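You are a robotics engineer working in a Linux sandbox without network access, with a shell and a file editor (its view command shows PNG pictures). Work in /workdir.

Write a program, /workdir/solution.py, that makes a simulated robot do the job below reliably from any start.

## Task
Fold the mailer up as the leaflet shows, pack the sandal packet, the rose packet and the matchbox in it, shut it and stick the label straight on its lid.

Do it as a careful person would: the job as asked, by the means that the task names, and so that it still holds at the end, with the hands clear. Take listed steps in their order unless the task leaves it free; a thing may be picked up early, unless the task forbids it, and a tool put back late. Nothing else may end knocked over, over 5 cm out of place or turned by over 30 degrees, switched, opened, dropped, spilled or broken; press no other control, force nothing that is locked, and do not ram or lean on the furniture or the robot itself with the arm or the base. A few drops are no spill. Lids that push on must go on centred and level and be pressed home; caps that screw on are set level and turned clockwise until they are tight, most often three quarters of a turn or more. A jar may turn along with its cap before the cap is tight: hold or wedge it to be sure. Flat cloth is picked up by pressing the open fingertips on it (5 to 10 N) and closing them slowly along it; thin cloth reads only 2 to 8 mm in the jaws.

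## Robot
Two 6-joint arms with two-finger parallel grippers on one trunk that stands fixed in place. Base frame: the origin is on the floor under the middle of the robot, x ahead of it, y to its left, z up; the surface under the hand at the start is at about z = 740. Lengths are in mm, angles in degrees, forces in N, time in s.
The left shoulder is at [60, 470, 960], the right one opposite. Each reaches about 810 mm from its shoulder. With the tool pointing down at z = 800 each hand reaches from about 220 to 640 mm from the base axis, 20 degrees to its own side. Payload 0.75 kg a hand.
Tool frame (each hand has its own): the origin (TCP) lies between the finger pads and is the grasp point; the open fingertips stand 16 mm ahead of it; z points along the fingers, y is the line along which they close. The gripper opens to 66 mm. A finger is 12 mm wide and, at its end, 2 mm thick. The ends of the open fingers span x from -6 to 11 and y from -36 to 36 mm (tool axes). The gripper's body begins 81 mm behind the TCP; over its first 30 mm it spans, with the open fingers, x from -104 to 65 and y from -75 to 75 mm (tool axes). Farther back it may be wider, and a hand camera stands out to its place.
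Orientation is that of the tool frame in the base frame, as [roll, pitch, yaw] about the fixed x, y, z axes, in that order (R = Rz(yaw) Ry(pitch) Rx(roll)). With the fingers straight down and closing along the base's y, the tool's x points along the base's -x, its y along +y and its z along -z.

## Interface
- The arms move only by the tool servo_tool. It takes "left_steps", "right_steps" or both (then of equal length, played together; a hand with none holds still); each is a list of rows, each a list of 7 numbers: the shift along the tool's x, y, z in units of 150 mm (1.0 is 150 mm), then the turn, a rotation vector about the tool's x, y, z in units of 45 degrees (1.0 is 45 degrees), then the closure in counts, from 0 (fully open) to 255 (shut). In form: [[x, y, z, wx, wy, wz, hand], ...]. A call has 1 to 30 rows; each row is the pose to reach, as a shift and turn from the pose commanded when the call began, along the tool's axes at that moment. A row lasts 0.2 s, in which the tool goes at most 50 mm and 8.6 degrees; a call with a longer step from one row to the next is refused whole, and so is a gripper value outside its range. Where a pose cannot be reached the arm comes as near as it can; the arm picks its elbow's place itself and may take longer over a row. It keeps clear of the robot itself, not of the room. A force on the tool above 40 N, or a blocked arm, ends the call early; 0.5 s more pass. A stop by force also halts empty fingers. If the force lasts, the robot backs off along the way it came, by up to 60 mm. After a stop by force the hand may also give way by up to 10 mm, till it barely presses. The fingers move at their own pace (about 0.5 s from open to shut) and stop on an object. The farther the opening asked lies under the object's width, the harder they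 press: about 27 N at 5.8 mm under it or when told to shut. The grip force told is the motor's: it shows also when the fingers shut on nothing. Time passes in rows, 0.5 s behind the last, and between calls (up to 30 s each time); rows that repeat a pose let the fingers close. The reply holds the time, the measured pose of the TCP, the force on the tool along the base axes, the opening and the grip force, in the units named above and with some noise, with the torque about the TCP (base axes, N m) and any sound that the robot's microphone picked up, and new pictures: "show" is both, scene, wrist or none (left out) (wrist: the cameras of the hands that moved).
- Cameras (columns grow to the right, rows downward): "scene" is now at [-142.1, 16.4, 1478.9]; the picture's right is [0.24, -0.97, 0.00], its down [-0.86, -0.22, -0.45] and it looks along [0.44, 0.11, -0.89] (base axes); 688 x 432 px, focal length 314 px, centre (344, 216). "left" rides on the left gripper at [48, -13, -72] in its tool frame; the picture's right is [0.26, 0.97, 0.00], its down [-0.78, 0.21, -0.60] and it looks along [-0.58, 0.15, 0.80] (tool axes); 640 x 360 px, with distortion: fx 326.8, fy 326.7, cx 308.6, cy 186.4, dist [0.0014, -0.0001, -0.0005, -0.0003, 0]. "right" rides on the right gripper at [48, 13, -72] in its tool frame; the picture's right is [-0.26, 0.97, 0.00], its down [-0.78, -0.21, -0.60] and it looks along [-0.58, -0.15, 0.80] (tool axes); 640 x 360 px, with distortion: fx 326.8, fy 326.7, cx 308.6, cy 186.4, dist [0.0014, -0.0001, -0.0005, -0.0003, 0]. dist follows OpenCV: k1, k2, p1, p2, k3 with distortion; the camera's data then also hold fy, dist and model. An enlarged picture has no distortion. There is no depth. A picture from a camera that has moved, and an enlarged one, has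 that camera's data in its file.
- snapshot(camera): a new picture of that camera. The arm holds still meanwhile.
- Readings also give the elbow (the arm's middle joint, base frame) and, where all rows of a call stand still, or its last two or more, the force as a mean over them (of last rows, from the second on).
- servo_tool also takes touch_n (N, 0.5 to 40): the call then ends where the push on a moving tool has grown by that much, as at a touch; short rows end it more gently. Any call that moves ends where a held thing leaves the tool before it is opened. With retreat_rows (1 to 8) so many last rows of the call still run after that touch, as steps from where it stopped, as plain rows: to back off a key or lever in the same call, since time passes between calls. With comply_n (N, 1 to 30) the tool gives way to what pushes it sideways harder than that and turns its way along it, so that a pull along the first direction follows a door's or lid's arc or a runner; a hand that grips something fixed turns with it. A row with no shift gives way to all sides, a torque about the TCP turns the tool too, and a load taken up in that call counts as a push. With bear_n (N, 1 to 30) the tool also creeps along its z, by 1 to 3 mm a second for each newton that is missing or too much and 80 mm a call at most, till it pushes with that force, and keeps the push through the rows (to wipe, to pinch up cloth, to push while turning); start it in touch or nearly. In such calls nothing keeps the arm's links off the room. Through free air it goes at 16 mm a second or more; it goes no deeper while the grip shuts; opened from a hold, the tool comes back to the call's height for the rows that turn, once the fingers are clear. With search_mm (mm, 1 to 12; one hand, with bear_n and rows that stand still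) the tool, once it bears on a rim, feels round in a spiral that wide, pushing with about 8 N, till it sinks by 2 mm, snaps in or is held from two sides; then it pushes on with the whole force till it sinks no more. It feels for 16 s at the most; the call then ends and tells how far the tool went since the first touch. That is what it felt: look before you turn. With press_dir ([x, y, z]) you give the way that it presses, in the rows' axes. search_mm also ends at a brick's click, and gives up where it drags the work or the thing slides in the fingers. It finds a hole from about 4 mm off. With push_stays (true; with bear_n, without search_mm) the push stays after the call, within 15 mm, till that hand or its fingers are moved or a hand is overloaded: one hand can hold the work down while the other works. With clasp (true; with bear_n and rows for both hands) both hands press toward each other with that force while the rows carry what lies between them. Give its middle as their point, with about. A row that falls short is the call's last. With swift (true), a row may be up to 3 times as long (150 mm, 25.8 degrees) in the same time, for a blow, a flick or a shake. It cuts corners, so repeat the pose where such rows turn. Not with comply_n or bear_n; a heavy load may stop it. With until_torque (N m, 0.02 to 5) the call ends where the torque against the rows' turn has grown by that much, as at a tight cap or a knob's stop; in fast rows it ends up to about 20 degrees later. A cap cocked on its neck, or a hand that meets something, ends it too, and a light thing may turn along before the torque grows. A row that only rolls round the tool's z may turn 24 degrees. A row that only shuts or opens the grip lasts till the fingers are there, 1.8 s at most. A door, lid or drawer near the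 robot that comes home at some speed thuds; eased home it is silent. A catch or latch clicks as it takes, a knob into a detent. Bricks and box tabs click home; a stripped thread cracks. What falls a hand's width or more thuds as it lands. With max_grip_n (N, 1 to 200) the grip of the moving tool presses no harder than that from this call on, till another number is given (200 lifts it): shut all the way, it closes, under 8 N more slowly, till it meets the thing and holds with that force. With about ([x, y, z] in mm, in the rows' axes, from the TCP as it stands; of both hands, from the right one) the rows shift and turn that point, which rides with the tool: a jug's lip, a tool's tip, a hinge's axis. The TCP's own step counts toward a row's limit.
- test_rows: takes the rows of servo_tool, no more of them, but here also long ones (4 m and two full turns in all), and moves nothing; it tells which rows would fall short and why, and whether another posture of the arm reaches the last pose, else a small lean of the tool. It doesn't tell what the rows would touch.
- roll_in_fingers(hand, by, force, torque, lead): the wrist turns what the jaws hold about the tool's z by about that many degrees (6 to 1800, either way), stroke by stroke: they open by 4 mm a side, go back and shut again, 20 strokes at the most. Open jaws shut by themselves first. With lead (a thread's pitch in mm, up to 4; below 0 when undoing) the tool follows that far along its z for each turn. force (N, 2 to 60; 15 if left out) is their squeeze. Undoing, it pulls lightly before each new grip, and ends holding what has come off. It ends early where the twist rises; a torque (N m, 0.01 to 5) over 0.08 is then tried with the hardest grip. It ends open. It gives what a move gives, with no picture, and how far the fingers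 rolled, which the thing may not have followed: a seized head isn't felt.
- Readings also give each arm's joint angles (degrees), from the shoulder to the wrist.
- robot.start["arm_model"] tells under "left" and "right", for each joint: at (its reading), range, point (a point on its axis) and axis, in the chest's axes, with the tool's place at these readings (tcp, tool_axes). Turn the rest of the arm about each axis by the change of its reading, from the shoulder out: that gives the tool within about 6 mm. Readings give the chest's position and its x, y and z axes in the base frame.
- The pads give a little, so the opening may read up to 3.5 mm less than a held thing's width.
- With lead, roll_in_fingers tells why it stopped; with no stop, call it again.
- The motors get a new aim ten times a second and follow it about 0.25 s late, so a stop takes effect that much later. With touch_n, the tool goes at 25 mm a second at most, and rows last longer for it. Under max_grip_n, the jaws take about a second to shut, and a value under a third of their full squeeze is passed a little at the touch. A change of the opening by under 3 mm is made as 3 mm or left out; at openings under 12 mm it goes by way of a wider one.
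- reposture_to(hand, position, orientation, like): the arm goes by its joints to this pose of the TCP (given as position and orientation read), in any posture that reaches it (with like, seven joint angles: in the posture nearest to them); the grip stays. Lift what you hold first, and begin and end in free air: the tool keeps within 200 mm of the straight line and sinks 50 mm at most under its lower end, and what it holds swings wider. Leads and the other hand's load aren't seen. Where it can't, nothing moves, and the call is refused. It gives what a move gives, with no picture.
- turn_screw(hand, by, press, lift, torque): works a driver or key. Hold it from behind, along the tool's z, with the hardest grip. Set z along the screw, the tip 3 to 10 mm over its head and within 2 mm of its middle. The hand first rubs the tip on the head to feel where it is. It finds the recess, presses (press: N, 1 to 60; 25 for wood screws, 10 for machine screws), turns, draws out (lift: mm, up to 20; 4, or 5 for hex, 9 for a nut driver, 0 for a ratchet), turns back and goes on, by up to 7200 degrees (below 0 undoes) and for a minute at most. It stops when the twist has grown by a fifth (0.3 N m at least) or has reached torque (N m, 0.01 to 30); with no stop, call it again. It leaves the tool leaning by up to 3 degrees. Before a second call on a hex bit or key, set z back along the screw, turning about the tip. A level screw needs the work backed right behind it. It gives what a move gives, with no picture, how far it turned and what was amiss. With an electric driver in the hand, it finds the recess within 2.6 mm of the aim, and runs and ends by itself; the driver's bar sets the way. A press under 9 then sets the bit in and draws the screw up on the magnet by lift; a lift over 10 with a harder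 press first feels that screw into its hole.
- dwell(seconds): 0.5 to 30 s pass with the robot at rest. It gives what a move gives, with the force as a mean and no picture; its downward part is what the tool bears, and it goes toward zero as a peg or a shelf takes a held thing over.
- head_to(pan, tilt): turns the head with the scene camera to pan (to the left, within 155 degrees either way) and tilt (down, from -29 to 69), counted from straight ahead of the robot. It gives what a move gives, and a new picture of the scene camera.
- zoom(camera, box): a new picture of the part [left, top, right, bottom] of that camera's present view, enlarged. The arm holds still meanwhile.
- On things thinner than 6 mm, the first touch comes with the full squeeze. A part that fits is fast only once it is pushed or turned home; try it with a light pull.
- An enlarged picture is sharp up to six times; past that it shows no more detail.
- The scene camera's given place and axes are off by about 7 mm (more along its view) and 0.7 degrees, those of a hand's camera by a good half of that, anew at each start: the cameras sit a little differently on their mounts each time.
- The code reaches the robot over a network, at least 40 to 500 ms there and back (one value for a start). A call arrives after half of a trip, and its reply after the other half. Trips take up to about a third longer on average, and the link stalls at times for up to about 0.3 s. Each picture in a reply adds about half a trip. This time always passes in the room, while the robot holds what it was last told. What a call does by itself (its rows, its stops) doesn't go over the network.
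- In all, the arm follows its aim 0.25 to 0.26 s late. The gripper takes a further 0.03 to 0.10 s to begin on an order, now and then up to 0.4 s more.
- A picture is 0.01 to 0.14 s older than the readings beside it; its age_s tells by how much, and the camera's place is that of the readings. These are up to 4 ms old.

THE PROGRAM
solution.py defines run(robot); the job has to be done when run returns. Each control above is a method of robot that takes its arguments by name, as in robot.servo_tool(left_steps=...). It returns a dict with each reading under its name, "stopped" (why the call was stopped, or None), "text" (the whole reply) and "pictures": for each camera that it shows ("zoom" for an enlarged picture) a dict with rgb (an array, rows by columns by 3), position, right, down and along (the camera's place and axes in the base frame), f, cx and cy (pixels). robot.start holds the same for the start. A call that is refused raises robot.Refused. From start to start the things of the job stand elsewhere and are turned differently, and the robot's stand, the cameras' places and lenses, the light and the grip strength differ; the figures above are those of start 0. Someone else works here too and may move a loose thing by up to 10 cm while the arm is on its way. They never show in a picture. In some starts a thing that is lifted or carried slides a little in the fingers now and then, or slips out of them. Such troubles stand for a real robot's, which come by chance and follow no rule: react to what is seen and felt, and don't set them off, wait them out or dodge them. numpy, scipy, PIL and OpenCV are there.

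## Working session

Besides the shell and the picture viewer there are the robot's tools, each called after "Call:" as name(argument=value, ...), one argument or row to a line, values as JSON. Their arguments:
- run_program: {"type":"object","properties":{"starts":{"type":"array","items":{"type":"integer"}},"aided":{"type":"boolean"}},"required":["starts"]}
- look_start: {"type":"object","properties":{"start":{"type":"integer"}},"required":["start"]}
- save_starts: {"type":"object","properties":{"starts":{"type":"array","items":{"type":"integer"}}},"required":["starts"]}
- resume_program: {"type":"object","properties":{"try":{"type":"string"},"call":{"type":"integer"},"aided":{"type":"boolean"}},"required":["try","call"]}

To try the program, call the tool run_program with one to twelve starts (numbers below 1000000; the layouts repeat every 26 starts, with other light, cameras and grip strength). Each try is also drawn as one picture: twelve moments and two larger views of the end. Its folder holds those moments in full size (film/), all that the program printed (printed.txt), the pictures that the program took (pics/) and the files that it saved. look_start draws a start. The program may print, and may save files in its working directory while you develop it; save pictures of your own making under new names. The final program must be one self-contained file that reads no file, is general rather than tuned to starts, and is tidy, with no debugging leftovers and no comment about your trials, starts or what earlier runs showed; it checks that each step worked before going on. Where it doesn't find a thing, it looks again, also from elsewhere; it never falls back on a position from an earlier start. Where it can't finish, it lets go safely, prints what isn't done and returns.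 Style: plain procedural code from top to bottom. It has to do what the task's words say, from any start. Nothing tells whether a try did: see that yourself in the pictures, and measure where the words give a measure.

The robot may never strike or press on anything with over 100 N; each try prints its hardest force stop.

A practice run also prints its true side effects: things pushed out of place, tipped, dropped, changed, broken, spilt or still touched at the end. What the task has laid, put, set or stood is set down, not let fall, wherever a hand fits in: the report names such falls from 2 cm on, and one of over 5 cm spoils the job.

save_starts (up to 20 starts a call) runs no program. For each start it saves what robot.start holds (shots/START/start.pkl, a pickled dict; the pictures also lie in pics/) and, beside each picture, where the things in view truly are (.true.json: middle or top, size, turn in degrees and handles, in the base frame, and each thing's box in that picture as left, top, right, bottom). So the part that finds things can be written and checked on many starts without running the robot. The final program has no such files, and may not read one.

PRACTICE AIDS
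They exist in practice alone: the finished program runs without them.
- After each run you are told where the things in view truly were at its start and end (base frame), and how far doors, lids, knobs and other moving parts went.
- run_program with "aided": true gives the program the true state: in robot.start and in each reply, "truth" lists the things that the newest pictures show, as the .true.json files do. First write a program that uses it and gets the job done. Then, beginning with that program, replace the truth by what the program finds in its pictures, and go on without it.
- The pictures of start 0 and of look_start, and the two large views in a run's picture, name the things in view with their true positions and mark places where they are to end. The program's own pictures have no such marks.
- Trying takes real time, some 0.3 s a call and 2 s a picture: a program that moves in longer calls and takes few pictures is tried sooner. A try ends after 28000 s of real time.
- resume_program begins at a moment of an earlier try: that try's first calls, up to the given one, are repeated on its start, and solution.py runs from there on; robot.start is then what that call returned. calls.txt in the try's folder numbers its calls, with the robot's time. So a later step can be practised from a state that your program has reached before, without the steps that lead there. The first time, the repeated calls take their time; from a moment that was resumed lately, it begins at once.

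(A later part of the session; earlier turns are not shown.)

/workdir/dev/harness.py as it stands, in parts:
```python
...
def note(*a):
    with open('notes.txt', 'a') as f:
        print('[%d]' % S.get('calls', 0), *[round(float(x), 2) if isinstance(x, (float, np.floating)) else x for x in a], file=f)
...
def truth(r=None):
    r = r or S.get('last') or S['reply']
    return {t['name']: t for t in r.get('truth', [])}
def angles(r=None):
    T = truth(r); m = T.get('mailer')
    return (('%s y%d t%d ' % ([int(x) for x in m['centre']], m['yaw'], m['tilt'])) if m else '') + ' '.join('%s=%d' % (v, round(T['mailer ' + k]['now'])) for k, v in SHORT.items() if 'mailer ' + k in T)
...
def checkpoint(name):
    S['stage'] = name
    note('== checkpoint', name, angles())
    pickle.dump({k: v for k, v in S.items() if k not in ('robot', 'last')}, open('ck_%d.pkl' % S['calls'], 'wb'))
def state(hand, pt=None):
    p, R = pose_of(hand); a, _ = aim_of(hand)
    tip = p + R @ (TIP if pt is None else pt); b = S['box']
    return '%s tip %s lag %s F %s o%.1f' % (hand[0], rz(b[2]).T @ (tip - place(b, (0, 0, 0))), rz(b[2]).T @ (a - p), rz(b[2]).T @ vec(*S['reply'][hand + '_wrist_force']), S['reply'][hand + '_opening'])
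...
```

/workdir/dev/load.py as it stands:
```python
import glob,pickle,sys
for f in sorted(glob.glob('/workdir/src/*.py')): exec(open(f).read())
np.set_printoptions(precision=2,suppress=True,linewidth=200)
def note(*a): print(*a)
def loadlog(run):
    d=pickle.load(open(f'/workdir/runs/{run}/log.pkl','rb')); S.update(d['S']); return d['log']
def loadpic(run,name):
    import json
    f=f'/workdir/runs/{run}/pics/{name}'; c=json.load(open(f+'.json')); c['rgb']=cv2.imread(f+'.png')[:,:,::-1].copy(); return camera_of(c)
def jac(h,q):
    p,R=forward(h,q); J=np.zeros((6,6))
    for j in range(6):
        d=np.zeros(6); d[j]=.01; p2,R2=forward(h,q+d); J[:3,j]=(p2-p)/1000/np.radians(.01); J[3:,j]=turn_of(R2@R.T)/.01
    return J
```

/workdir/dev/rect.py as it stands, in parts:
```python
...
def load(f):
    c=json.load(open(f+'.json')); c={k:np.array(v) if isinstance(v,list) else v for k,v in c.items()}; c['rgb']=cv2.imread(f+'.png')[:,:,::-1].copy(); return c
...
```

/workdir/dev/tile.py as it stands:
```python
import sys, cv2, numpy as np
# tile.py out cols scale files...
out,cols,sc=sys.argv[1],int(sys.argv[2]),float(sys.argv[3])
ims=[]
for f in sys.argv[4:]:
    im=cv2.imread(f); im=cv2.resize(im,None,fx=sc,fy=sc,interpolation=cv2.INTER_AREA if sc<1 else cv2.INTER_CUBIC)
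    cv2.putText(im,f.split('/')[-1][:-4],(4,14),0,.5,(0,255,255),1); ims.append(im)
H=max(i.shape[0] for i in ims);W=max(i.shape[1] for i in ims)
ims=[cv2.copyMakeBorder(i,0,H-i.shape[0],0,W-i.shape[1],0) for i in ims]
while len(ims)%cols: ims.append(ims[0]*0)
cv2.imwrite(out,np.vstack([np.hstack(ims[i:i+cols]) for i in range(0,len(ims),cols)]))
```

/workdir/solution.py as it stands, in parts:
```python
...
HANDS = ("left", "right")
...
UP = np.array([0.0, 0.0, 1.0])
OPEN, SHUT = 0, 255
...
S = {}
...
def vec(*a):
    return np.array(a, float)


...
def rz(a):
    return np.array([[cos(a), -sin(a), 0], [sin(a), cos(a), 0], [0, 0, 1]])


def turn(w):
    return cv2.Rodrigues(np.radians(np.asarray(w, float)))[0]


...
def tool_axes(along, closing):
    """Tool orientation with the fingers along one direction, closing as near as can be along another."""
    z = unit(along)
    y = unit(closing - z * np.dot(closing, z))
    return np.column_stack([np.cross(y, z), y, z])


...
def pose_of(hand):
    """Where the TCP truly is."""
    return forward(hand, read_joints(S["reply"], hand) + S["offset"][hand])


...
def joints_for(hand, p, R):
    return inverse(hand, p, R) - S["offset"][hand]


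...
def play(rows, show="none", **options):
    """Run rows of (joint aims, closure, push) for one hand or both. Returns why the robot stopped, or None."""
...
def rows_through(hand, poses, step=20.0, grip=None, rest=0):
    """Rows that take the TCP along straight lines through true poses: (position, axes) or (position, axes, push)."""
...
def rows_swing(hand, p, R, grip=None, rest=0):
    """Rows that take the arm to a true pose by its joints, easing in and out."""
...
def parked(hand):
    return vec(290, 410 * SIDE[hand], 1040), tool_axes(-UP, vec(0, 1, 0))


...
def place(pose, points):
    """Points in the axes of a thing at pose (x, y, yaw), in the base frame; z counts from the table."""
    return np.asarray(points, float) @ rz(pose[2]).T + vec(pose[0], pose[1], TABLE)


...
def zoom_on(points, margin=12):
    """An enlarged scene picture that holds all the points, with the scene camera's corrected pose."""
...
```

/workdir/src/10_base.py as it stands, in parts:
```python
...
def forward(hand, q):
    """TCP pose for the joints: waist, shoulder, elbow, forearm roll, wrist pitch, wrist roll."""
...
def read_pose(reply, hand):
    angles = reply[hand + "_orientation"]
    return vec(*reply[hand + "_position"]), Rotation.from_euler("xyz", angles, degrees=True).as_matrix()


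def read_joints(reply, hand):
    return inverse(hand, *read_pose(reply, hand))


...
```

```bash
cd /workdir && python3 -c "
import json
d=json.load(open('shots/7/pics/000_scene.true.json'))
for t in (d if isinstance(d,list) else d['things']): print(t)
" | cut -c1-700; ls shots/7 shots/7/pics
```

```text
{'name': 'mailer', 'centre': [372.0, 41.0, 741.0], 'size': [171.0, 102.0, 2.0], 'yaw': -100.0, 'tilt': 0, 'foot_top_z': [740.0, 742.0], 'box': [273, 262, 345, 300]}
{'name': 'sandal packet', 'centre': [483.0, -224.0, 751.0], 'size': [38.0, 70.0, 22.0], 'yaw': -105.0, 'tilt': 0, 'foot_top_z': [740.0, 762.0], 'box': [395, 226, 411, 251]}
{'name': 'mailer inside', 'top': [376.0, 40.0, 742.0], 'size': [132.0, 76.0], 'yaw': -100.0}
{'name': 'rose packet', 'centre': [542.0, -129.0, 751.0], 'size': [38.0, 70.0, 22.0], 'yaw': 152.0, 'tilt': 0, 'foot_top_z': [740.0, 762.0], 'box': [354, 215, 381, 235]}
{'name': 'matchbox', 'centre': [354.0, -236.0, 748.0], 'size': [37.0, 56.0, 17.0], 'yaw': 0.0, 'tilt': 0, 'foot_top_z': [740.0, 757.0], 'box': [405, 269, 430, 286]}
{'name': 'label', 'centre': [436.0, 347.0, 815.0], 'size': [60.0, 80.0, 0.0], 'yaw': -108.0, 'tilt': 0, 'foot_top_z': [815.0, 816.0], 'box': [166, 237, 204, 266]}
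{'name': 'mailer left front ear', 'centre': [317.0, 157.0, 741.0], 'handles': [[324.0, 173.0, 741.0]], 'moves': 'turns', 'axis': [0.99, -0.17, 0.0], 'pivot': [312.0, 136.0, 741.0], 'now': -0.0, 'shut_open': [90.0, 0.0], 'box': [252, 295, 274, 312]}
{'name': 'mailer left outer wall', 'centre': [391.0, 149.0, 741.0], 'moves': 'turns', 'axis': [0.99, -0.17, 0.0], 'pivot': [387.0, 126.0, 741.0], 'now': -0.0, 'shut_open': [90.0, 0.0], 'box': [254, 260, 281, 295]}
{'name': 'mailer front wall', 'centre': [299.0, 53.0, 741.0], 'moves': 'turns', 'axis': [0.17, 0.99, 0.0], 'pivot': [322.0, 49.0, 741.0], 'now': 0.0, 'shut_open': [90.0, 0.0], 'box': [269, 295, 341, 319]}
{'name': 'mailer left wall top', 'centre': [395.0, 175.0, 741.0], 'moves': 'turns', 'axis': [0.99, -0.17, 0.0], 'pivot': [395.0, 173.0, 741.0], 'now': -0.0, 'shut_open': [90.0, 0.0], 'box': [252, 261, 264, 293]}
{'name': 'mailer left inner wall', 'centre': [399.0, 201.0, 741.0], 'handles': [[402.0, 216.0, 741.0]], 'moves': 'turns', 'axis': [0.99, -0.17, 0.0], 'pivot': [395.0, 178.0, 741.0], 'now': 0.0, 'shut_open': [90.0, 0.0], 'box': [235, 260, 262, 293]}
{'name': 'mailer right inner wall', 'centre': [345.0, -119.0, 741.0], 'handles': [[343.0, -134.0, 741.0]], 'moves': 'turns', 'axis': [-0.99, 0.17, 0.0], 'pivot': [349.0, -96.0, 741.0], 'now': 0.0, 'shut_open': [90.0, 0.0], 'box': [363, 268, 383, 302]}
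{'name': 'mailer left back ear', 'centre': [462.0, 133.0, 741.0], 'handles': [[461.0, 150.0, 741.0]], 'moves': 'turns', 'axis': [0.99, -0.17, 0.0], 'pivot': [461.0, 111.0, 741.0], 'now': 0.0, 'shut_open': [90.0, 0.0], 'box': [266, 248, 286, 261]}
{'name': 'mailer right wall top', 'centre': [350.0, -93.0, 741.0], 'moves': 'turns', 'axis': [-0.99, 0.17, 0.0], 'pivot': [350.0, -91.0, 741.0], 'now': -0.0, 'shut_open': [90.0, 0.0], 'box': [361, 268, 364, 301]}
{'name': 'mailer back wall', 'centre': [446.0, 28.0, 741.0], 'moves': 'turns', 'axis': [-0.17, -0.99, 0.0], 'pivot': [423.0, 32.0, 741.0], 'now': -0.0, 'shut_open': [90.0, 0.0], 'box': [282, 247, 345, 266]}
{'name': 'mailer right outer wall', 'centre': [354.0, -67.0, 741.0], 'moves': 'turns', 'axis': [-0.99, 0.17, 0.0], 'pivot': [358.0, -44.0, 741.0], 'now': -0.0, 'shut_open': [90.0, 0.0], 'box': [341, 266, 363, 302]}
shots/7:
pics
start.pkl

shots/7/pics:
000_left.json
000_left.png
000_left.true.json
000_right.json
000_right.png
000_right.true.json
000_scene.json
000_scene.png
000_scene.true.json
```

```bash
cd /workdir && ls runs/*/pics | head -100 | tr '\n' ' '; python3 dev/tile.py view/a.png 2 1 runs/009_start7/pics/036_zoom.png runs/009_start7/pics/045_zoom.png runs/009_start7/pics/051_zoom.png runs/009_start7/pics/055_zoom.png; ls pics
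```

```text
runs/003_start9/pics: 000_left.json 000_left.png 000_right.json 000_right.png 000_scene.json 000_scene.png 001_left.json 001_left.png 001_right.json 001_right.png 001_scene.json 001_scene.png 002_scene.json 002_scene.png 003_zoom.json 003_zoom.png 004_zoom.json 004_zoom.png 005_zoom.json 005_zoom.png 006_zoom.json 006_zoom.png 007_left.json 007_left.png 007_scene.json 007_scene.png 008_zoom.json 008_zoom.png 009_zoom.json 009_zoom.png 010_zoom.json 010_zoom.png 011_zoom.json 011_zoom.png 012_left.json 012_left.png 012_scene.json 012_scene.png 013_left.json 013_left.png 013_scene.json 013_scene.png  runs/004_start9/pics: 000_left.json 000_left.png 000_right.json 000_right.png 000_scene.json 000_scene.png 002_scene.json 002_scene.png 003_zoom.json 003_zoom.png 004_zoom.json 004_zoom.png 005_zoom.json 005_zoom.png 006_zoom.json 006_zoom.png 007_left.json 007_left.png 008_zoom.json 008_zoom.png 010_zoom.json 010_zoom.png 011_left.json 011_left.png 012_zoom.json 012_zoom.png 013_zoom.json 013_zoom.png 014_left.json 014_left.png 016_zoom.json 016_zoom.png 017_zoom.json 017_zoom.png  runs/005_start1/pics: 000_left.json 000_left.png 000_right.json 000_right.png 000_scene.json 000_scene.png 002_scene.json 002_scene.png 003_zoom.json 003_zoom.png 004_left.json 004_left.png 005_left.json 005_left.png 007_zoom.json 007_zoom.png 008_left.json 008_left.png 009_left.json 
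```

View /workdir/view/a.png

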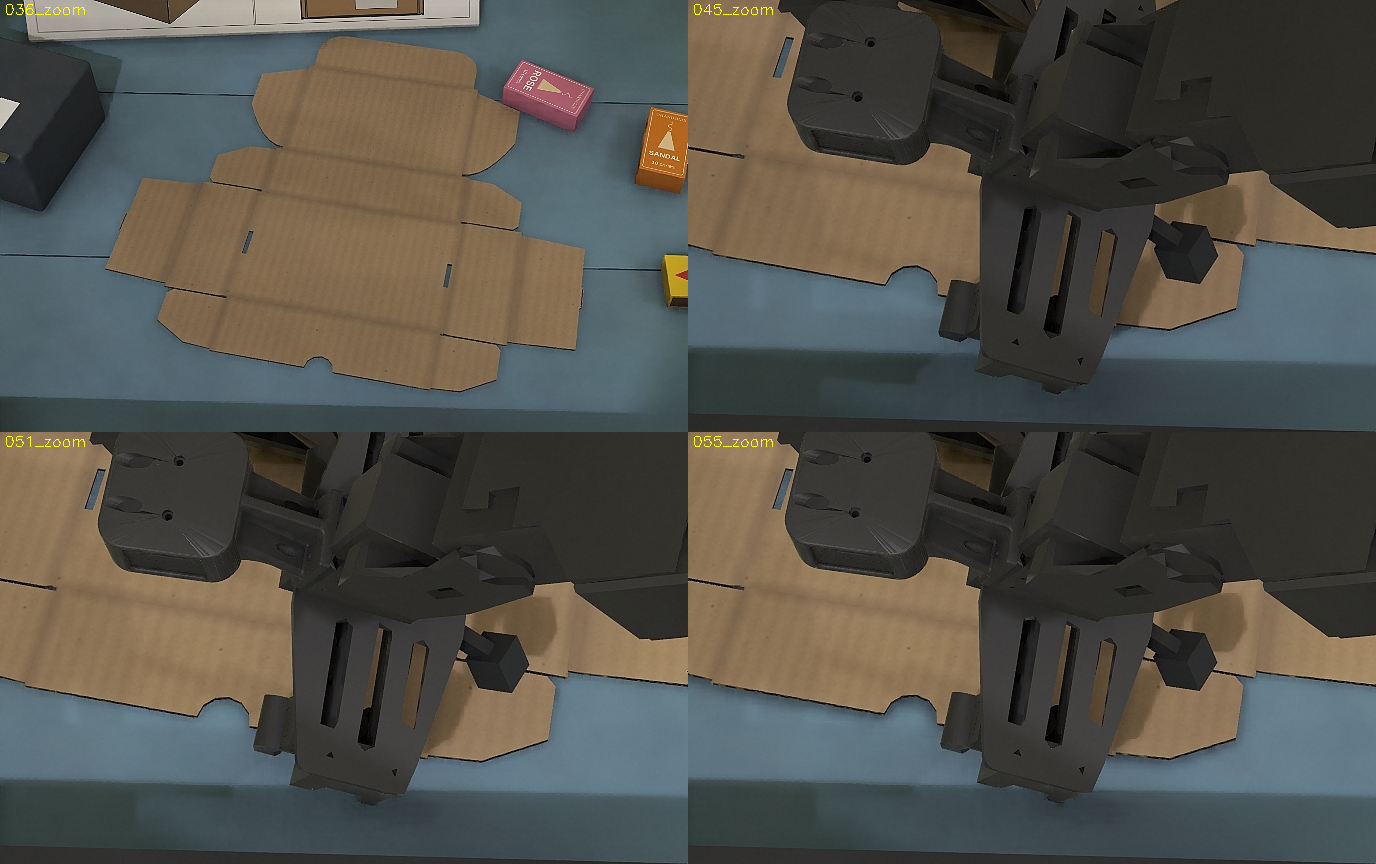

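```bash
cd /workdir && cat > /tmp/a.py <<'E'
exec(open('/workdir/dev/load.py').read())
L=loadlog('009_start7')
for e in L:
    if 35<=e['n']<=41:
        T={t['name']:t for t in e['reply'].get('truth',[])}
        print(e['n'],e['name'],e['reply'].get('clock'),T.get('mailer front wall',{}).get('now'),T.get('mailer'), len(T))
print(L[-1]['reply']['text'][:1500])
print([k for k in L[-1]['reply']])
E
python3 /tmp/a.py; cat runs/009_start7/printed.txt | head; ls runs/009_start7 runs/009_start7/film
```

```text
35 servo_tool 115.0 -0.0 {'name': 'mailer', 'centre': [372.0, 43.0, 741.0], 'size': [171.0, 102.0, 2.0], 'yaw': -100.0, 'tilt': 0, 'foot_top_z': [740.0, 742.0]} 16
36 zoom None -0.0 {'name': 'mailer', 'centre': [372.0, 43.0, 741.0], 'size': [171.0, 102.0, 2.0], 'yaw': -100.0, 'tilt': 0, 'foot_top_z': [740.0, 742.0]} 16
37 servo_tool 116.2 0.1 {'name': 'mailer', 'centre': [372.0, 43.0, 741.0], 'size': [171.0, 102.0, 2.0], 'yaw': -100.0, 'tilt': 0, 'foot_top_z': [740.0, 742.0]} 16
38 servo_tool 117.5 2.5 {'name': 'mailer', 'centre': [372.0, 43.0, 741.0], 'size': [171.0, 102.0, 2.0], 'yaw': -100.0, 'tilt': 0, 'foot_top_z': [740.0, 742.0]} 16
39 zoom None 2.5 {'name': 'mailer', 'centre': [372.0, 43.0, 741.0], 'size': [171.0, 102.0, 2.0], 'yaw': -100.0, 'tilt': 0, 'foot_top_z': [740.0, 742.0]} 16
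40 servo_tool 119.1 0.5 {'name': 'mailer', 'centre': [372.0, 43.0, 741.0], 'size': [171.0, 102.0, 2.0], 'yaw': -100.0, 'tilt': 0, 'foot_top_z': [740.0, 742.0]} 16
41 servo_tool 120.6 0.5 {'name': 'mailer', 'centre': [372.0, 43.0, 741.0], 'size': [171.0, 102.0, 2.0], 'yaw': -100.0, 'tilt': 0, 'foot_top_z': [740.0, 742.0]} 16
6.00 times; it has an f, cx and cy of its own
['stopped', 'text', '6.00 times; it has an f, cx and cy of its own', 'truth']
runs/009_start7:
calls.txt
ck_31.pkl
ck_48.pkl
film
film.png
log.pkl
notes.txt
pics
printed.txt
solution.py

runs/009_start7/film:
00_92s.png
01_99s.png
02_105s.png
03_111s.png
04_117s.png
05_124s.png
06_141s.png
07_150s.png
08_160s.png
09_171s.png
10_192s.png
11_192s.png
```

```bash
cd /workdir && cat > dev/common.py <<'E'
def B(*p): return place(S['box'],p)
def Bd(*d): return rz(S['box'][2])@vec(*d)
def counts(opening): return int(round(255*(1-opening/66)))
def best_roll(h,p,R): return min((R,R@rz(180)),key=lambda R:abs(joints_for(h,p,R)[5]))
def ang(name):
    t=truth().get('mailer '+name); return t['now'] if t else np.nan
def close(tag,xs=(-150,150),ys=(-110,110),zs=(0,60)):
    zoom_on([B(x,y,z) for x in xs for y in ys for z in zs]); note(tag,angles())
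E
cat > dev/build.py <<'E'
import sys,glob,os
# build.py exp.py [run call]
src=''.join(open(f).read() for f in sorted(glob.glob('/workdir/src/*.py')))
res=None
if len(sys.argv)>2:
    res=f'/workdir/runs/{sys.argv[2]}/ck_{sys.argv[3]}.pkl'; assert os.path.exists(res),res
open('/workdir/solution.py','w').write(src+open('/workdir/dev/harness.py').read()+open('/workdir/dev/common.py').read()+f'\nRESUME={res!r}\n'+open(sys.argv[1]).read())
compile(open('/workdir/solution.py').read(),'s','exec')
E
cat > dev/e3.py <<'E'
def experiment():
    S.setdefault('push',{h:np.zeros(3) for h in HANDS})
    h='left'; X=-35
    R0=best_roll(h,B(X,-70,20),tool_axes(-UP,Bd(0,1,0)))
    s=np.sign(R0[:,1]@Bd(0,1,0))
    def P(y,z,a,o):
        R=turn(Bd(-a,0,0))@R0
        return B(X,y,z)-R@vec(2.6,s*o/2,16),R
    def st(tag):
        o=S['reply'][h+'_opening']; p,R=pose_of(h)
        note(tag,state(h,vec(2.6,s*o/2,16)),'outer',rz(S['box'][2]).T@(p+R@vec(2.6,-s*o/2,16)-B(0,0,0)),'g',S['reply'][h+'_grasp_force'],'F',ang('front wall'),'t',truth().get('mailer',{}).get('tilt'))
    play({h:rows_swing(h,*P(-44,100,0,60),counts(60))})
    play({h:rows_through(h,[P(-44,12,-1.4,60)],rest=2)},show='wrist'); st('above')
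    play({h:rows_through(h,[P(-44,1.5,-1.4,60),(*P(-44,1.5,-1.4,60),-UP*14)],step=4,rest=2)},show='wrist'); st('down')
    play({h:rows_through(h,[(*P(-44,1.5,-1.4,57),-UP*14)],grip=SHUT,rest=6)},max_grip_n=10,show='wrist'); st('pinch')
    o=S['reply'][h+'_opening']
    checkpoint('pinched')
    for a in (2,6,12,20,30,40):
        play({h:rows_through(h,[(*P(-44,1.5,a,o),-UP*14)],step=3,rest=1)},show='wrist'); st(a)
    play({h:rows_through(h,[(*P(-44,1.5,40,o),-UP*14)],grip=OPEN,rest=3)},show='wrist'); st('opened')
    play({h:rows_through(h,[P(-44,80,10,o)])},show='wrist'); st('left')
    play({h:rows_swing(h,*parked(h))}); close('end')
E
python3 dev/build.py dev/e3.py 007_start7 24
```

```text
(no output)
```

Call:
resume_program(
  try="007_start7",
  call=24,
  aided=true,
)

```text
start 7: the program ran to its end; ended at 126 s after 14 calls; force stops 0; side effects: none; picture: runs/010_start7/film.png
truly, at the start (base frame, mm): mailer middle [372.0, 41.0, 741.0], turned -100.0 degrees; sandal packet middle [483.0, -224.0, 751.0], turned -105.0 degrees; mailer inside top [376.0, 40.0, 742.0], turned -100.0 degrees; rose packet middle [542.0, -129.0, 751.0], turned 152.0 degrees; matchbox middle [354.0, -236.0, 748.0], turned 0.0 degrees; label middle [436.0, 347.0, 815.0], turned -108.0 degrees; mailer left front ear middle [317.0, 157.0, 741.0], turned to -0.0 degrees (shut 90.0, open 0.0); mailer left outer wall middle [391.0, 149.0, 741.0], turned to -0.0 degrees (shut 90.0, open 0.0); mailer front wall middle [299.0, 53.0, 741.0], turned to 0.0 degrees (shut 90.0, open 0.0); mailer left wall top middle [395.0, 175.0, 741.0], turned to -0.0 degrees (shut 90.0, open 0.0); mailer left inner wall middle [399.0, 201.0, 741.0], turned to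 0.0 degrees (shut 90.0, open 0.0); mailer right inner wall middle [345.0, -119.0, 741.0], turned to 0.0 degrees (shut 90.0, open 0.0); mailer left back ear middle [462.0, 133.0, 741.0], turned to 0.0 degrees (shut 90.0, open 0.0); mailer right wall top middle [350.0, -93.0, 741.0], turned to -0.0 degrees (shut 90.0, open 0.0); mailer back wall middle [446.0, 28.0, 741.0], turned to -0.0 degrees (shut 90.0, open 0.0); mailer right outer wall middle [354.0, -67.0, 741.0], turned to -0.0 degrees (shut 90.0, open 0.0)
truly, at the end (base frame, mm): mailer middle [382.0, 40.0, 741.0], turned -100.0 degrees; sandal packet middle [483.0, -224.0, 751.0], turned -105.0 degrees; mailer inside top [386.0, 40.0, 742.0], turned -100.0 degrees; rose packet middle [545.0, -132.0, 751.0], turned 147.0 degrees; matchbox middle [354.0, -236.0, 748.0], turned 0.0 degrees; label middle [436.0, 347.0, 815.0], turned -108.0 degrees; purple pot middle [280.0, -386.0, 762.0], turned -90.0 degrees; red pot middle [280.0, -462.0, 762.0], turned -90.0 degrees; green pot middle [280.0, -310.0, 762.0], turned -90.0 degrees; yellow pot middle [280.0, -538.0, 762.0], turned -90.0 degrees; short divider middle [465.0, -381.0, 761.0], turned 0.0 degrees; short divider middle [465.0, -345.0, 761.0], turned 0.0 degrees; label feeder middle [477.0, 333.0, 777.0], turned -108.0 degrees; long divider middle [465.0, -309.0, 761.0], turned 0.0 degrees; gift box middle [465.0, -540.0, 777.0], turned -90.0 degrees; brass burner middle [345.0, -660.0, 768.0], turned -90.0 degrees
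truly, parts that move: mailer left front ear turns from 90 (shut) to 0 (open) degrees: -0 at the start, -0 to 0.2 on the way, 0.2 at the end; mailer left outer wall turns from 90 (shut) to 0 (open) degrees: -0 at the start, -0 to 0.1 on the way, 0.1 at the end; mailer front wall turns from 90 (shut) to 0 (open) degrees: 0 at the start, 0 to 8.1 on the way, 0.3 at the end; mailer left wall top turns from 90 (shut) to 0 (open) degrees: -0 at the start, -0 to -0 on the way, 0 at the end; mailer left inner wall turns from 90 (shut) to 0 (open) degrees: 0 at the start, 0 to 0 on the way, 0 at the end; mailer right inner wall turns from 90 (shut) to 0 (open) degrees: 0 at the start, 0 to 0 on the way, 0 at the end; mailer left back ear turns from 90 (shut) to 0 (open) degrees: 0 at the start, 0 to 0.1 on the way, 0.1 at the end; mailer right wall top turns from 90 (shut) to 0 (open) degrees: -0 at the start, -0 to -0 on the way, 0 at the end
```

```bash
cd /workdir && cut -c1-200 runs/010_start7/notes.txt; ls runs/010_start7/pics | grep png | tr '\n' ' '; python3 dev/tile.py view/a.png 3 0.7 $(ls runs/010_start7/pics/*_left.png | tail -11)
```

```text
[26] above l tip [-34.6 -43.1  12.8] lag [-0.4 -0.8 -0.6] F [1.  1.2 3.8] o60.0 outer [ -34.6 -103.    10.9] g 0.1 F 0.0 t 0
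[27] down l tip [-35.2 -44.1   2. ] lag [ 0.2  0.1 -0.3] F [ 3.3  3.8 18.6] o60.0 outer [ -35.  -104.     0.2] g 0.1 F 0.0 t 0
[28] pinch l tip [-35.2 -44.5   1.9] lag [ 0.2 -0.7 -0.4] F [-3.2 -1.9 19.6] o54.5 outer [-35.  -99.    0.5] g 7.7 F 0.2 t 0
[28] == checkpoint pinched [372, 41, 741] y-100 t0 F=0 B=0 eLF=0 eRF=0 eLB=0 oL=0 oR=0 tL=0 tR=0 iL=0
[29] 2 l tip [-35.2 -44.5   2. ] lag [ 0.   0.6 -0.3] F [-7.3 -8.1 18. ] o54.5 outer [-34.9 -99.    3.6] g 7.8 F 3.8 t 0
[30] 6 l tip [-35.1 -44.6   2.1] lag [-0.1  0.6 -0.3] F [-5.1 -7.8 18. ] o54.2 outer [-34.9 -98.6   7.2] g 9.5 F 8.1 t 0
[31] 12 l tip [-35.9 -47.2   2.1] lag [ 1.1 -6.   1.9] F [-1.3 -1.3 13.8] o34.5 outer [-36.6 -81.1   8.4] g 0.2 F 0.1 t 0
[32] 20 l tip [-40.9 -57.    2.4] lag [ 5.5 -9.   7.3] F [-3.4 -3.7 10.3] o6.1 outer [-41.  -62.8   4.2] g 0.1 F 0.1 t 0
[33] 30 l tip [-41.9 -60.7   2.2] lag [ 6.1 -5.9 12.6] F [-4.9 -9.8  9.2] o0.0 outer [-41.9 -60.7   2.2] g 6.6 F 0.1 t 0
[34] 40 l tip [-41.8 -60.4   2.5] lag [ 5.6 -3.5 16. ] F [ -7.3 -14.5  11.7] o0.0 outer [-41.8 -60.4   2.5] g 6.8 F 0.1 t 0
[35] opened l tip [-36.1 -38.2   2.8] lag [ 0.  -1.1 -2.5] F [ -8.9 -15.1  30.9] o61.5 outer [-35.9 -87.6  39.4] g 0.0 F 0.3 t 0
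[36] left l tip [-33.5 -39.6  77.9] lag [-1.4  1.1  1.3] F [ 9.  10.3 -2.2] o65.5 outer [ -33.7 -104.2   89. ] g 0.0 F 0.3 t 0
[38] end [382, 40, 741] y-100 t0 
036_zoom.png 038_left.png 040_left.png 041_left.png 042_left.png 044_left.png 045_left.png 046_left.png 047_left.png 049_left.png 050_left.png 052_left.png 054_zoom.png 
```

View /workdir/view/a.png

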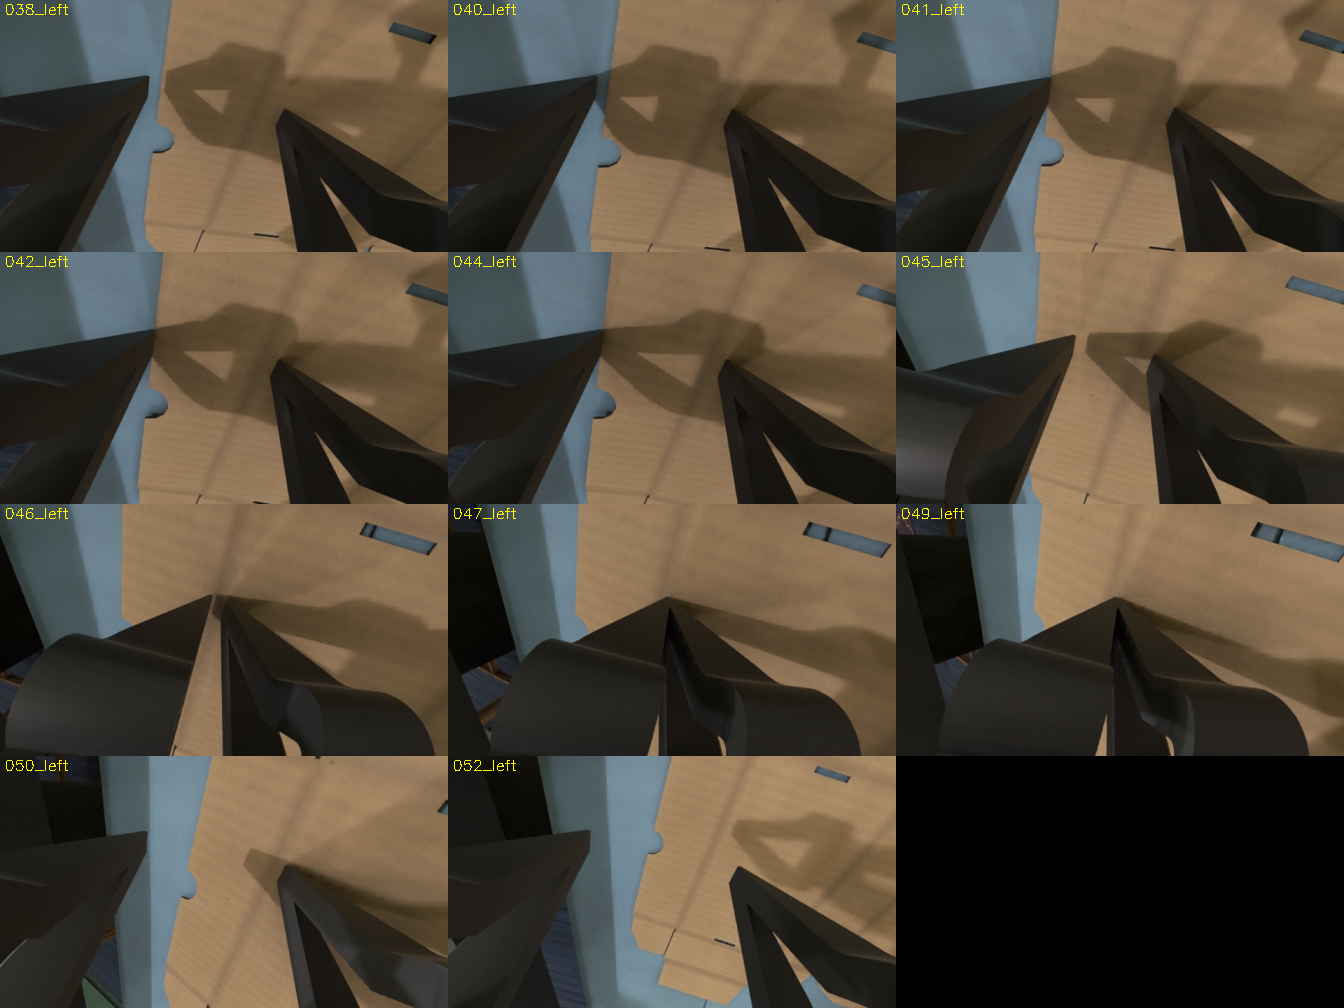

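```bash
cd /workdir && cat > dev/e3.py <<'E'
def relocate():
    m=truth()['mailer']; return vec(m['centre'][0],m['centre'][1],m['yaw'])
def experiment():
    S.setdefault('push',{h:np.zeros(3) for h in HANDS})
    h='left'; X=-35
    R0=best_roll(h,B(X,-70,20),tool_axes(-UP,Bd(0,1,0)))
    s=np.sign(R0[:,1]@Bd(0,1,0))
    def P(y,z,a,o):
        R=turn(Bd(-a,0,0))@R0
        return B(X,y,z)-R@vec(2.6,s*o/2,16),R
    def st(tag):
        o=S['reply'][h+'_opening']; p,R=pose_of(h); b=lambda v:(rz(S['box'][2]).T@(p+R@v-B(0,0,0)))[1:]
        note(tag,b(vec(2.6,s*o/2,16)),b(vec(2.6,-s*o/2,16)),'o',o,'g',S['reply'][h+'_grasp_force'],'F',ang('front wall'))
    play({h:rows_swing(h,*P(-44,100,0,60),counts(60))})
    for g,down,tilt,y in ((5,14,-3,-44),(16,22,-3,-44),(9,14,-4,-38),(24,26,-3,-44)):
        note('--- variant',g,down,tilt,y,angles())
        o=104+y; D=-UP*down
        play({h:rows_through(h,[P(y,12,tilt,o)],grip=counts(o),rest=2)},max_grip_n=200)
        play({h:rows_through(h,[P(y,1.5,tilt,o),(*P(y,1.5,tilt,o),D)],step=4,rest=2)}); st('down')
        play({h:rows_through(h,[(*P(y,1.5,tilt,o-5),D)],grip=counts(o-13),rest=6)},max_grip_n=g); st('pinch')
        o=S['reply'][h+'_opening']; top=0
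        for a in (1,4,7,10,13,16,20,25,30,35):
            play({h:rows_through(h,[(*P(y,1.5,a,o),D)],step=3)}); st(a)
            if ang('front wall')<top-1: break
            top=ang('front wall')
        play({h:rows_through(h,[P(y,1.5,a,o),P(y,30,0,o)],step=8)})
        if top>20:
            play({h:rows_through(h,[P(y,80,0,o)],grip=OPEN,rest=3)}); st('free'); break
    play({h:rows_swing(h,*parked(h))}); close('end')
E
python3 dev/build.py dev/e3.py 007_start7 24
```

```text
(no output)
```

Call:
resume_program(
  try="007_start7",
  call=24,
  aided=true,
)

```text
start 7: the program ran to its end; ended at 184 s after 59 calls; force stops 0; side effects: none; picture: runs/011_start7/film.png
truly, at the start (base frame, mm): mailer middle [372.0, 41.0, 741.0], turned -100.0 degrees; sandal packet middle [483.0, -224.0, 751.0], turned -105.0 degrees; mailer inside top [376.0, 40.0, 742.0], turned -100.0 degrees; rose packet middle [542.0, -129.0, 751.0], turned 152.0 degrees; matchbox middle [354.0, -236.0, 748.0], turned 0.0 degrees; label middle [436.0, 347.0, 815.0], turned -108.0 degrees; mailer left front ear middle [317.0, 157.0, 741.0], turned to -0.0 degrees (shut 90.0, open 0.0); mailer left outer wall middle [391.0, 149.0, 741.0], turned to -0.0 degrees (shut 90.0, open 0.0); mailer front wall middle [299.0, 53.0, 741.0], turned to 0.0 degrees (shut 90.0, open 0.0); mailer left wall top middle [395.0, 175.0, 741.0], turned to -0.0 degrees (shut 90.0, open 0.0); mailer left inner wall middle [399.0, 201.0, 741.0], turned to 0.0 degrees (shut 90.0, open 0.0); mailer right inner wall middle [345.0, -119.0, 741.0], turned to 0.0 degrees (shut 90.0, open 0.0); mailer left back ear middle [462.0, 133.0, 741.0], turned to 0.0 degrees (shut 90.0, open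 0.0); mailer right wall top middle [350.0, -93.0, 741.0], turned to -0.0 degrees (shut 90.0, open 0.0); mailer back wall middle [446.0, 28.0, 741.0], turned to -0.0 degrees (shut 90.0, open 0.0); mailer right outer wall middle [354.0, -67.0, 741.0], turned to -0.0 degrees (shut 90.0, open 0.0)
truly, at the end (base frame, mm): mailer middle [386.0, 36.0, 741.0], turned -100.0 degrees; sandal packet middle [483.0, -224.0, 751.0], turned -105.0 degrees; mailer inside top [390.0, 35.0, 742.0], turned -100.0 degrees; rose packet middle [549.0, -134.0, 751.0], turned 143.0 degrees; matchbox middle [354.0, -236.0, 748.0], turned 0.0 degrees; label middle [436.0, 347.0, 815.0], turned -108.0 degrees; purple pot middle [280.0, -386.0, 762.0], turned -90.0 degrees; red pot middle [280.0, -462.0, 762.0], turned -90.0 degrees; green pot middle [280.0, -310.0, 762.0], turned -90.0 degrees; yellow pot middle [280.0, -538.0, 762.0], turned -90.0 degrees; short divider middle [465.0, -381.0, 761.0], turned 0.0 degrees; short divider middle [465.0, -345.0, 761.0], turned 0.0 degrees; long divider middle [465.0, -309.0, 761.0], turned 0.0 degrees; gift box middle [465.0, -540.0, 777.0], turned -90.0 degrees; label feeder middle [477.0, 333.0, 777.0], turned -108.0 degrees; brass burner middle [345.0, -660.0, 768.0], turned -90.0 degrees
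truly, parts that move: mailer left front ear turns from 90 (shut) to 0 (open) degrees: -0 at the start, -0 to -0 on the way, 0 at the end; mailer left outer wall turns from 90 (shut) to 0 (open) degrees: -0 at the start, -0 to -0 on the way, 0 at the end; mailer front wall turns from 90 (shut) to 0 (open) degrees: 0 at the start, 0 to 0.1 on the way, 0 at the end; mailer left wall top turns from 90 (shut) to 0 (open) degrees: -0 at the start, -0 to -0 on the way, -0 at the end; mailer left inner wall turns from 90 (shut) to 0 (open) degrees: 0 at the start, 0 to 0 on the way, -0 at the end; mailer right inner wall turns from 90 (shut) to 0 (open) degrees: 0 at the start, 0 to 0 on the way, 0 at the end; mailer left back ear turns from 90 (shut) to 0 (open) degrees: 0 at the start, 0 to 0 on the way, 0 at the end; mailer right wall top turns from 90 (shut) to 0 (open) degrees: -0 at the start, -0 to -0 on the way, 0 at the end
```

```bash
cd /workdir && cut -c1-120 runs/011_start7/notes.txt
```

```text
[25] --- variant 5 14 -3 -44 [372, 41, 741] y-100 t0 F=0 B=0 eLF=0 eRF=0 eLB=0 oL=0 oR=0 tL=0 tR=0 iL=0
[27] down [-43.8   3.1] [-103.4   -0. ] o 59.7 g 0.1 F 0.0
[28] pinch [-50.7   1.8] [-102.5   -0. ] o 51.9 g 3.3 F 0.0
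[29] 1 [-50.4   1.9] [-97.4   2.9] o 47.0 g 0.2 F 0.0
[30] 4 [-50.4   1.9] [-97.   5.] o 46.7 g 0.0 F 0.0
[31] 7 [-50.1   2. ] [-96.5   7.4] o 46.7 g 0.0 F 0.0
[32] 10 [-50.2   1.9] [-95.9   9.5] o 46.4 g 0.0 F 0.0
[33] 13 [-49.9   2.1] [-95.   11.8] o 46.1 g 0.1 F 0.0
[34] 16 [-49.9   2.2] [-94.2  13.9] o 45.8 g 0.0 F 0.0
[35] 20 [-47.6   2.1] [-91.1  16.4] o 45.8 g 0.0 F 0.1
[36] 25 [-47.3   2.5] [-89.3  20. ] o 45.5 g 0.0 F 0.1
[37] 30 [-47.1   2.5] [-87.3  23.1] o 45.2 g 0.0 F 0.1
[38] 35 [-47.    2.7] [-85.   26.2] o 44.7 g 0.1 F 0.1
[39] --- variant 16 22 -3 -44 [379, 40, 741] y-100 t0 F=0 B=0 eLF=0 eRF=0 eLB=0 oL=0 oR=0 tL=0 tR=0 iL=0
[41] down [-44.4   2.8] [-103.5    0. ] o 59.2 g 0.1 F 0.1
[42] pinch [-52.8   1.7] [-99.2  -0.1] o 46.4 g 0.0 F 0.0
[43] 1 [-52.6   1.7] [-98.1   2.8] o 45.5 g 0.0 F 0.0
[44] 4 [-52.6   1.9] [-97.7   5. ] o 45.2 g 0.0 F 0.0
[45] 7 [-50.    1.9] [-94.9   7. ] o 45.2 g 0.0 F 0.0
[46] 10 [-50.    1.9] [-94.3   8.9] o 44.9 g 0.0 F 0.0
[47] 13 [-50.   2.] [-93.5  10.8] o 44.4 g 0.1 F 0.0
[48] 16 [-50.    2.1] [-92.8  12.9] o 44.1 g 0.0 F 0.0
[49] 20 [-46.    2.1] [-88.1  14.9] o 44.1 g 0.1 F 0.0
[50] 25 [-45.8   2.1] [-86.4  17.7] o 43.5 g 0.1 F 0.0
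[51] 30 [-41.7   3. ] [-84.2  22.3] o 46.7 g 0.1 F 0.0
[52] 35 [-40.9   2.4] [-81.6  24.7] o 46.4 g 0.2 F 0.0
[53] --- variant 9 14 -4 -38 [383, 37, 741] y-100 t0 F=0 B=0 eLF=0 eRF=0 eLB=0 oL=0 oR=0 tL=0 tR=0 iL=0
[55] down [-59.   16.8] [-124.7   12.9] o 65.8 g 0.0 F 0.0
[56] pinch [-60.8  16.6] [-114.6   13.5] o 53.9 g 0.1 F 0.0
[57] 1 [-55.3  17.8] [-109.2   18.8] o 53.9 g 0.2 F 0.0
[58] 4 [-54.   17.1] [-107.8   20.3] o 53.9 g 0.0 F 0.0
[59] 7 [-51.7  17.2] [-105.3   22.9] o 53.9 g 0.1 F 0.0
[60] 10 [-50.5  17.5] [-103.7   25.8] o 53.9 g 0.0 F 0.0
[61] 13 [-48.7  17.1] [-101.5   27.8] o 53.9 g 0.1 F 0.0
[62] 16 [-47.   16.5] [-99.3  29.4] o 53.9 g 0.0 F 0.0
[63] 20 [-44.7  15.4] [-96.1  31.4] o 53.9 g 0.1 F 0.0
[64] 25 [-42.1  13.9] [-92.1  33.8] o 53.9 g 0.1 F 0.0
[65] 30 [-40.   12.5] [-88.4  36.2] o 53.9 g 0.1 F 0.0
[66] 35 [-38.2  10.8] [-84.6  38.1] o 53.9 g 0.1 F 0.0
[67] --- variant 24 26 -3 -44 [383, 37, 741] y-100 t0 F=0 B=0 eLF=0 eRF=0 eLB=0 oL=0 oR=0 tL=0 tR=0 iL=0
[69] down [-72.    3.8] [-131.9    2.8] o 60.0 g 0.1 F 0.0
[70] pinch [-75.    3.9] [-122.     3.3] o 47.0 g 0.0 F 0.0
[71] 1 [-67.2   4.4] [-114.1    6.2] o 47.0 g 0.0 F 0.0
[72] 4 [-64.    5.1] [-110.8    8.7] o 47.0 g 0.1 F 0.0
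[73] 7 [-61.3   5.4] [-107.9   11. ] o 47.0 g 0.0 F 0.0
[74] 10 [-57.8   5. ] [-104.1   12.4] o 47.0 g 0.1 F 0.0
[75] 13 [-54.5   4.2] [-100.6   13.3] o 47.0 g 0.0 F 0.0
[76] 16 [-51.9   3.9] [-97.6  14.9] o 47.0 g 0.0 F 0.0
[77] 20 [-49.    2.6] [-94.   15.9] o 47.0 g 0.0 F 0.0
[78] 25 [-47.8   2.6] [-91.2  18.8] o 46.4 g 0.0 F 0.0
[79] 30 [-46.5   2.5] [-88.2  21.1] o 45.8 g 0.1 F 0.0
[80] 35 [-45.4   2.7] [-85.3  23.9] o 45.2 g 0.0 F 0.0
[83] end [386, 36, 741] y-100 t0 
```

```bash
cd /workdir && cat > /tmp/a.py <<'E'
exec(open('/workdir/dev/load.py').read())
L=loadlog('011_start7')
for e in L:
    if e['name']=='servo_tool' and e['n'] in (25,26,27,28,29,38,39,40,41,42,50,51,52,53,54,55,56,57,67,68):
        r=e['reply']; q=read_joints(r,'left')
        print(e['n'],q-e['command']['left'],r['stopped'],[ (k,str(v)[:80]) for k,v in r.items() if not k.startswith(('left_','right_','chest','head','truth','text','stopped','clock'))])
E
python3 /tmp/a.py | cut -c1-330
```

```text
25 [-42.8   51.77 -27.11   1.06 -22.72  50.99] None [("left joints allow a turn about the tool's z of", '[130.0, -210.0]')]
26 [ -0.93   8.37   5.04   3.08 -14.8   -3.75] None [("left joints allow a turn about the tool's z of", '[140.0, -200.0]')]
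27 [ 0.35  0.78 -0.46 -0.55 -0.98  0.22] None [("left joints allow a turn about the tool's z of", '[140.0, -200.0]')]
28 [ 0.27 -1.67 -1.63 -0.19  1.25  0.78] None [("left joints allow a turn about the tool's z of", '[140.0, -210.0]')]
29 [ 0.99 -0.5  -3.5  -3.19  4.88  3.32] None [("left joints allow a turn about the tool's z of", '[130.0, -210.0]')]
38 [-0.99  1.72 -6.46 -2.59  7.92 -0.52] None [("left joints allow a turn about the tool's z of", '[120.0, -220.0]')]
39 [ -9.93 -24.72  34.39  15.17 -38.46 -14.25] None [("left joints allow a turn about the tool's z of", '[130.0, -210.0]')]
40 [-1.33  1.94  2.44  2.85 -5.58 -3.11] None [("left joints allow a turn about the tool's z of", '[140.0, -200.0]')]
41 [ 0.46  0.78 -0.44 -1.13 -1.07  0.31] None [("left joints allow a turn about the tool's z of", '[140.0, -200.0]')]
42 [ 0.28 -2.41 -2.13  0.23  1.09  0.57] None [("left joints allow a turn about the tool's z of", '[140.0, -210.0]')]
50 [-1.35  0.02 -5.55 -2.21  7.22  0.09] None [("left joints allow a turn about the tool's z of", '[120.0, -220.0]')]
51 [-1.81 -0.38 -5.35 -1.92  6.94 -0.65] None [("left joints allow a turn about the tool's z of", '[120.0, -220.0]')]
52 [-2.08 -0.2  -5.79 -2.51  7.25 -0.99] None [("left joints allow a turn about the tool's z of", '[120.0, -220.0]')]
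53 [-12.55 -28.51  32.79  12.09 -34.39 -15.47] None [("left joints allow a turn about the tool's z of", '[140.0, -210.0]')]
54 [-4.37 -1.76  2.67  3.85 -4.81 -5.66] None [("left joints allow a turn about the tool's z of", '[140.0, -200.0]')]
55 [-2.7  -1.18 -0.16 -1.34  1.03 -1.42] None [("left joints allow a turn about the tool's z of", '[140.0, -200.0]')]
56 [-2.29 -3.47 -1.85 -0.27  2.64 -0.53] None [("left joints allow a turn about the tool's z of", '[140.0, -200.0]')]
57 [-0.75 -2.13 -4.45 -4.79  7.17  4.39] None [("left joints allow a turn about the tool's z of", '[130.0, -210.0]')]
67 [-12.54 -27.96  33.93  14.71 -36.5  -14.86] None [("left joints allow a turn about the tool's z of", '[140.0, -210.0]')]
68 [-4.47 -1.88  2.71  2.37 -3.83 -4.66] None [("left joints allow a turn about the tool's z of", '[140.0, -200.0]')]
```

```bash
cd /workdir && cat > /tmp/a.py <<'E'
exec(open('/workdir/dev/load.py').read())
L=loadlog('011_start7')
for e,f in zip(L,L[1:]):
    if e['name']=='servo_tool' and e['n'] in (25,26,27,28,29,34,35,36,38,39,40,41,42,48,49,50,51,52,53,54,55,56,57,66,67,68):
        r=e['reply']; q=read_joints(r,'left'); p,R=read_pose(r,'left'); pc,Rc=forward('left',f['command']['left'])
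        print(e['n'],q-f['command']['left'],p-pc,len(e['args']['left_steps']),r['clock'])
print(L[28]['reply']['text'])
E
python3 /tmp/a.py | cut -c1-330
```

```text
25 [ 0.11 -0.29  0.08  0.17  0.69 -0.31] [-0.14  2.76  1.93] 16 96.3
26 [ 0.12 -0.23 -0.9  -0.03  0.78  0.01] [ 3.13 -3.17  5.29] 7 98.3
27 [ 0.35 -1.92 -1.23  0.54  0.28  0.33] [ 11.39 -10.61  19.6 ] 9 100.8
28 [-0.3  -1.89 -0.26 -0.17  0.56 -0.08] [ 1.37 -7.27 15.74] 7 102.8
29 [-0.54 -1.81 -0.26  0.24  0.52 -1.03] [ 0.59 -7.48 15.29] 2 104.3
34 [-1.31 -1.8  -0.19 -0.34  0.99 -1.83] [ -6.99 -10.12  15.96] 2 109.6
35 [-1.41 -1.83 -0.26 -0.4   0.87 -1.45] [ -7.14 -11.43  16.52] 2 110.7
36 [-1.64 -1.85 -0.38 -0.69  1.21 -1.22] [ -9.42 -13.05  17.99] 3 111.9
38 [-2.08 -2.15 -0.22 -1.04  1.47 -0.71] [-13.17 -15.54  21.27] 3 114.4
39 [ 0.14  0.9  -0.24 -0.41  0.07  0.56] [-0.71  1.11 -6.17] 11 117.2
40 [ 0.1  -0.33 -0.7  -0.26  0.42  0.42] [ 2.53 -3.77  5.29] 4 118.7
41 [ 0.46 -2.71 -1.66  0.35  0.14  0.43] [ 15.21 -16.07  27.  ] 11 121.5
42 [-0.29 -2.63 -0.77  0.25  0.43 -0.3 ] [  6.06 -12.64  23.31] 7 123.5
48 [-2.05 -2.8  -0.37 -0.61  1.5  -1.98] [-10.55 -16.67  24.99] 2 130.2
49 [-2.09 -2.97 -0.27 -0.99  0.99 -1.18] [-10.44 -19.1   26.02] 2 131.2
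50 [-2.63 -3.13 -0.23 -1.04  1.28 -1.15] [-14.32 -21.43  27.94] 3 132.4
51 [-2.98 -3.9   0.42 -0.82  0.84 -1.36] [-15.6  -23.03  31.74] 3 134.2
52 [-3.16 -4.12  0.56 -1.35  0.95 -1.14] [-17.73 -25.31  34.05] 3 135.4
53 [-2.58 -1.78 -1.87 -0.42  2.88 -0.85] [-14.92 -17.6   22.3 ] 13 138.7
54 [-2.63 -3.8  -1.16 -0.36  2.28 -1.03] [-12.2  -21.68  34.76] 4 140.2
55 [-2.7  -3.9  -0.93 -0.1   2.13 -1.26] [-11.21 -22.32  33.86] 9 142.6
56 [-2.86 -3.68 -0.48 -0.23  2.04 -1.4 ] [-14.61 -20.09  30.75] 7 144.6
57 [-2.79 -3.89 -0.06 -0.42  1.52 -1.26] [-15.02 -19.94  31.39] 3 145.9
66 [-2.73 -3.67  0.36 -1.01  0.86 -1.34] [-15.04 -21.56  31.04] 3 155.9
67 [-2.6  -1.93 -1.7  -0.73  2.68 -0.69] [-15.83 -18.21  22.88] 11 158.7
68 [-2.59 -3.63 -1.43 -0.73  2.65 -0.67] [-12.87 -21.87  34.39] 4 160.2
clock: 138.7
left_position: [298.3, 69.6, 814.5]
left_orientation: [179.4, 0.5, 84.4]
left_wrist_force: [7.5, -10.9, -3.3]
left_ft_torque: [0.16, 0.2, 0.01]
left_opening: 46.7
left_grasp_force: 0.1
left_joint angles: [59.3, 32.9, 0.0, 90.6, -0.3, 55.8, -36.1]
left_elbow: [169.1, 287.1, 1179.9]
right_position: [287.2, -410.2, 1040.5]
right_orientation: [178.9, 0.7, -179.9]
right_wrist_force: [1.0, 1.2, -0.3]
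right_ft_torque: [0.0, 0.03, -0.03]
right_opening: 66.1
right_grasp_force: 0.1
right_joint angles: [14.0, -24.0, 0.0, 117.5, 0.9, 85.6, 13.8]
right_elbow: [-6.0, -486.0, 1257.9]
left joints allow a turn about the tool's z of: [140.0, -210.0]
chest position: [0.1, 0.0, 960.0]
chest axes: [[1.0, 0.0, 0.0], [0.0, 1.0, 0.0], [0.0, 0.0, 1.0]]
head pan, tilt: [1.9, 49.9]
```

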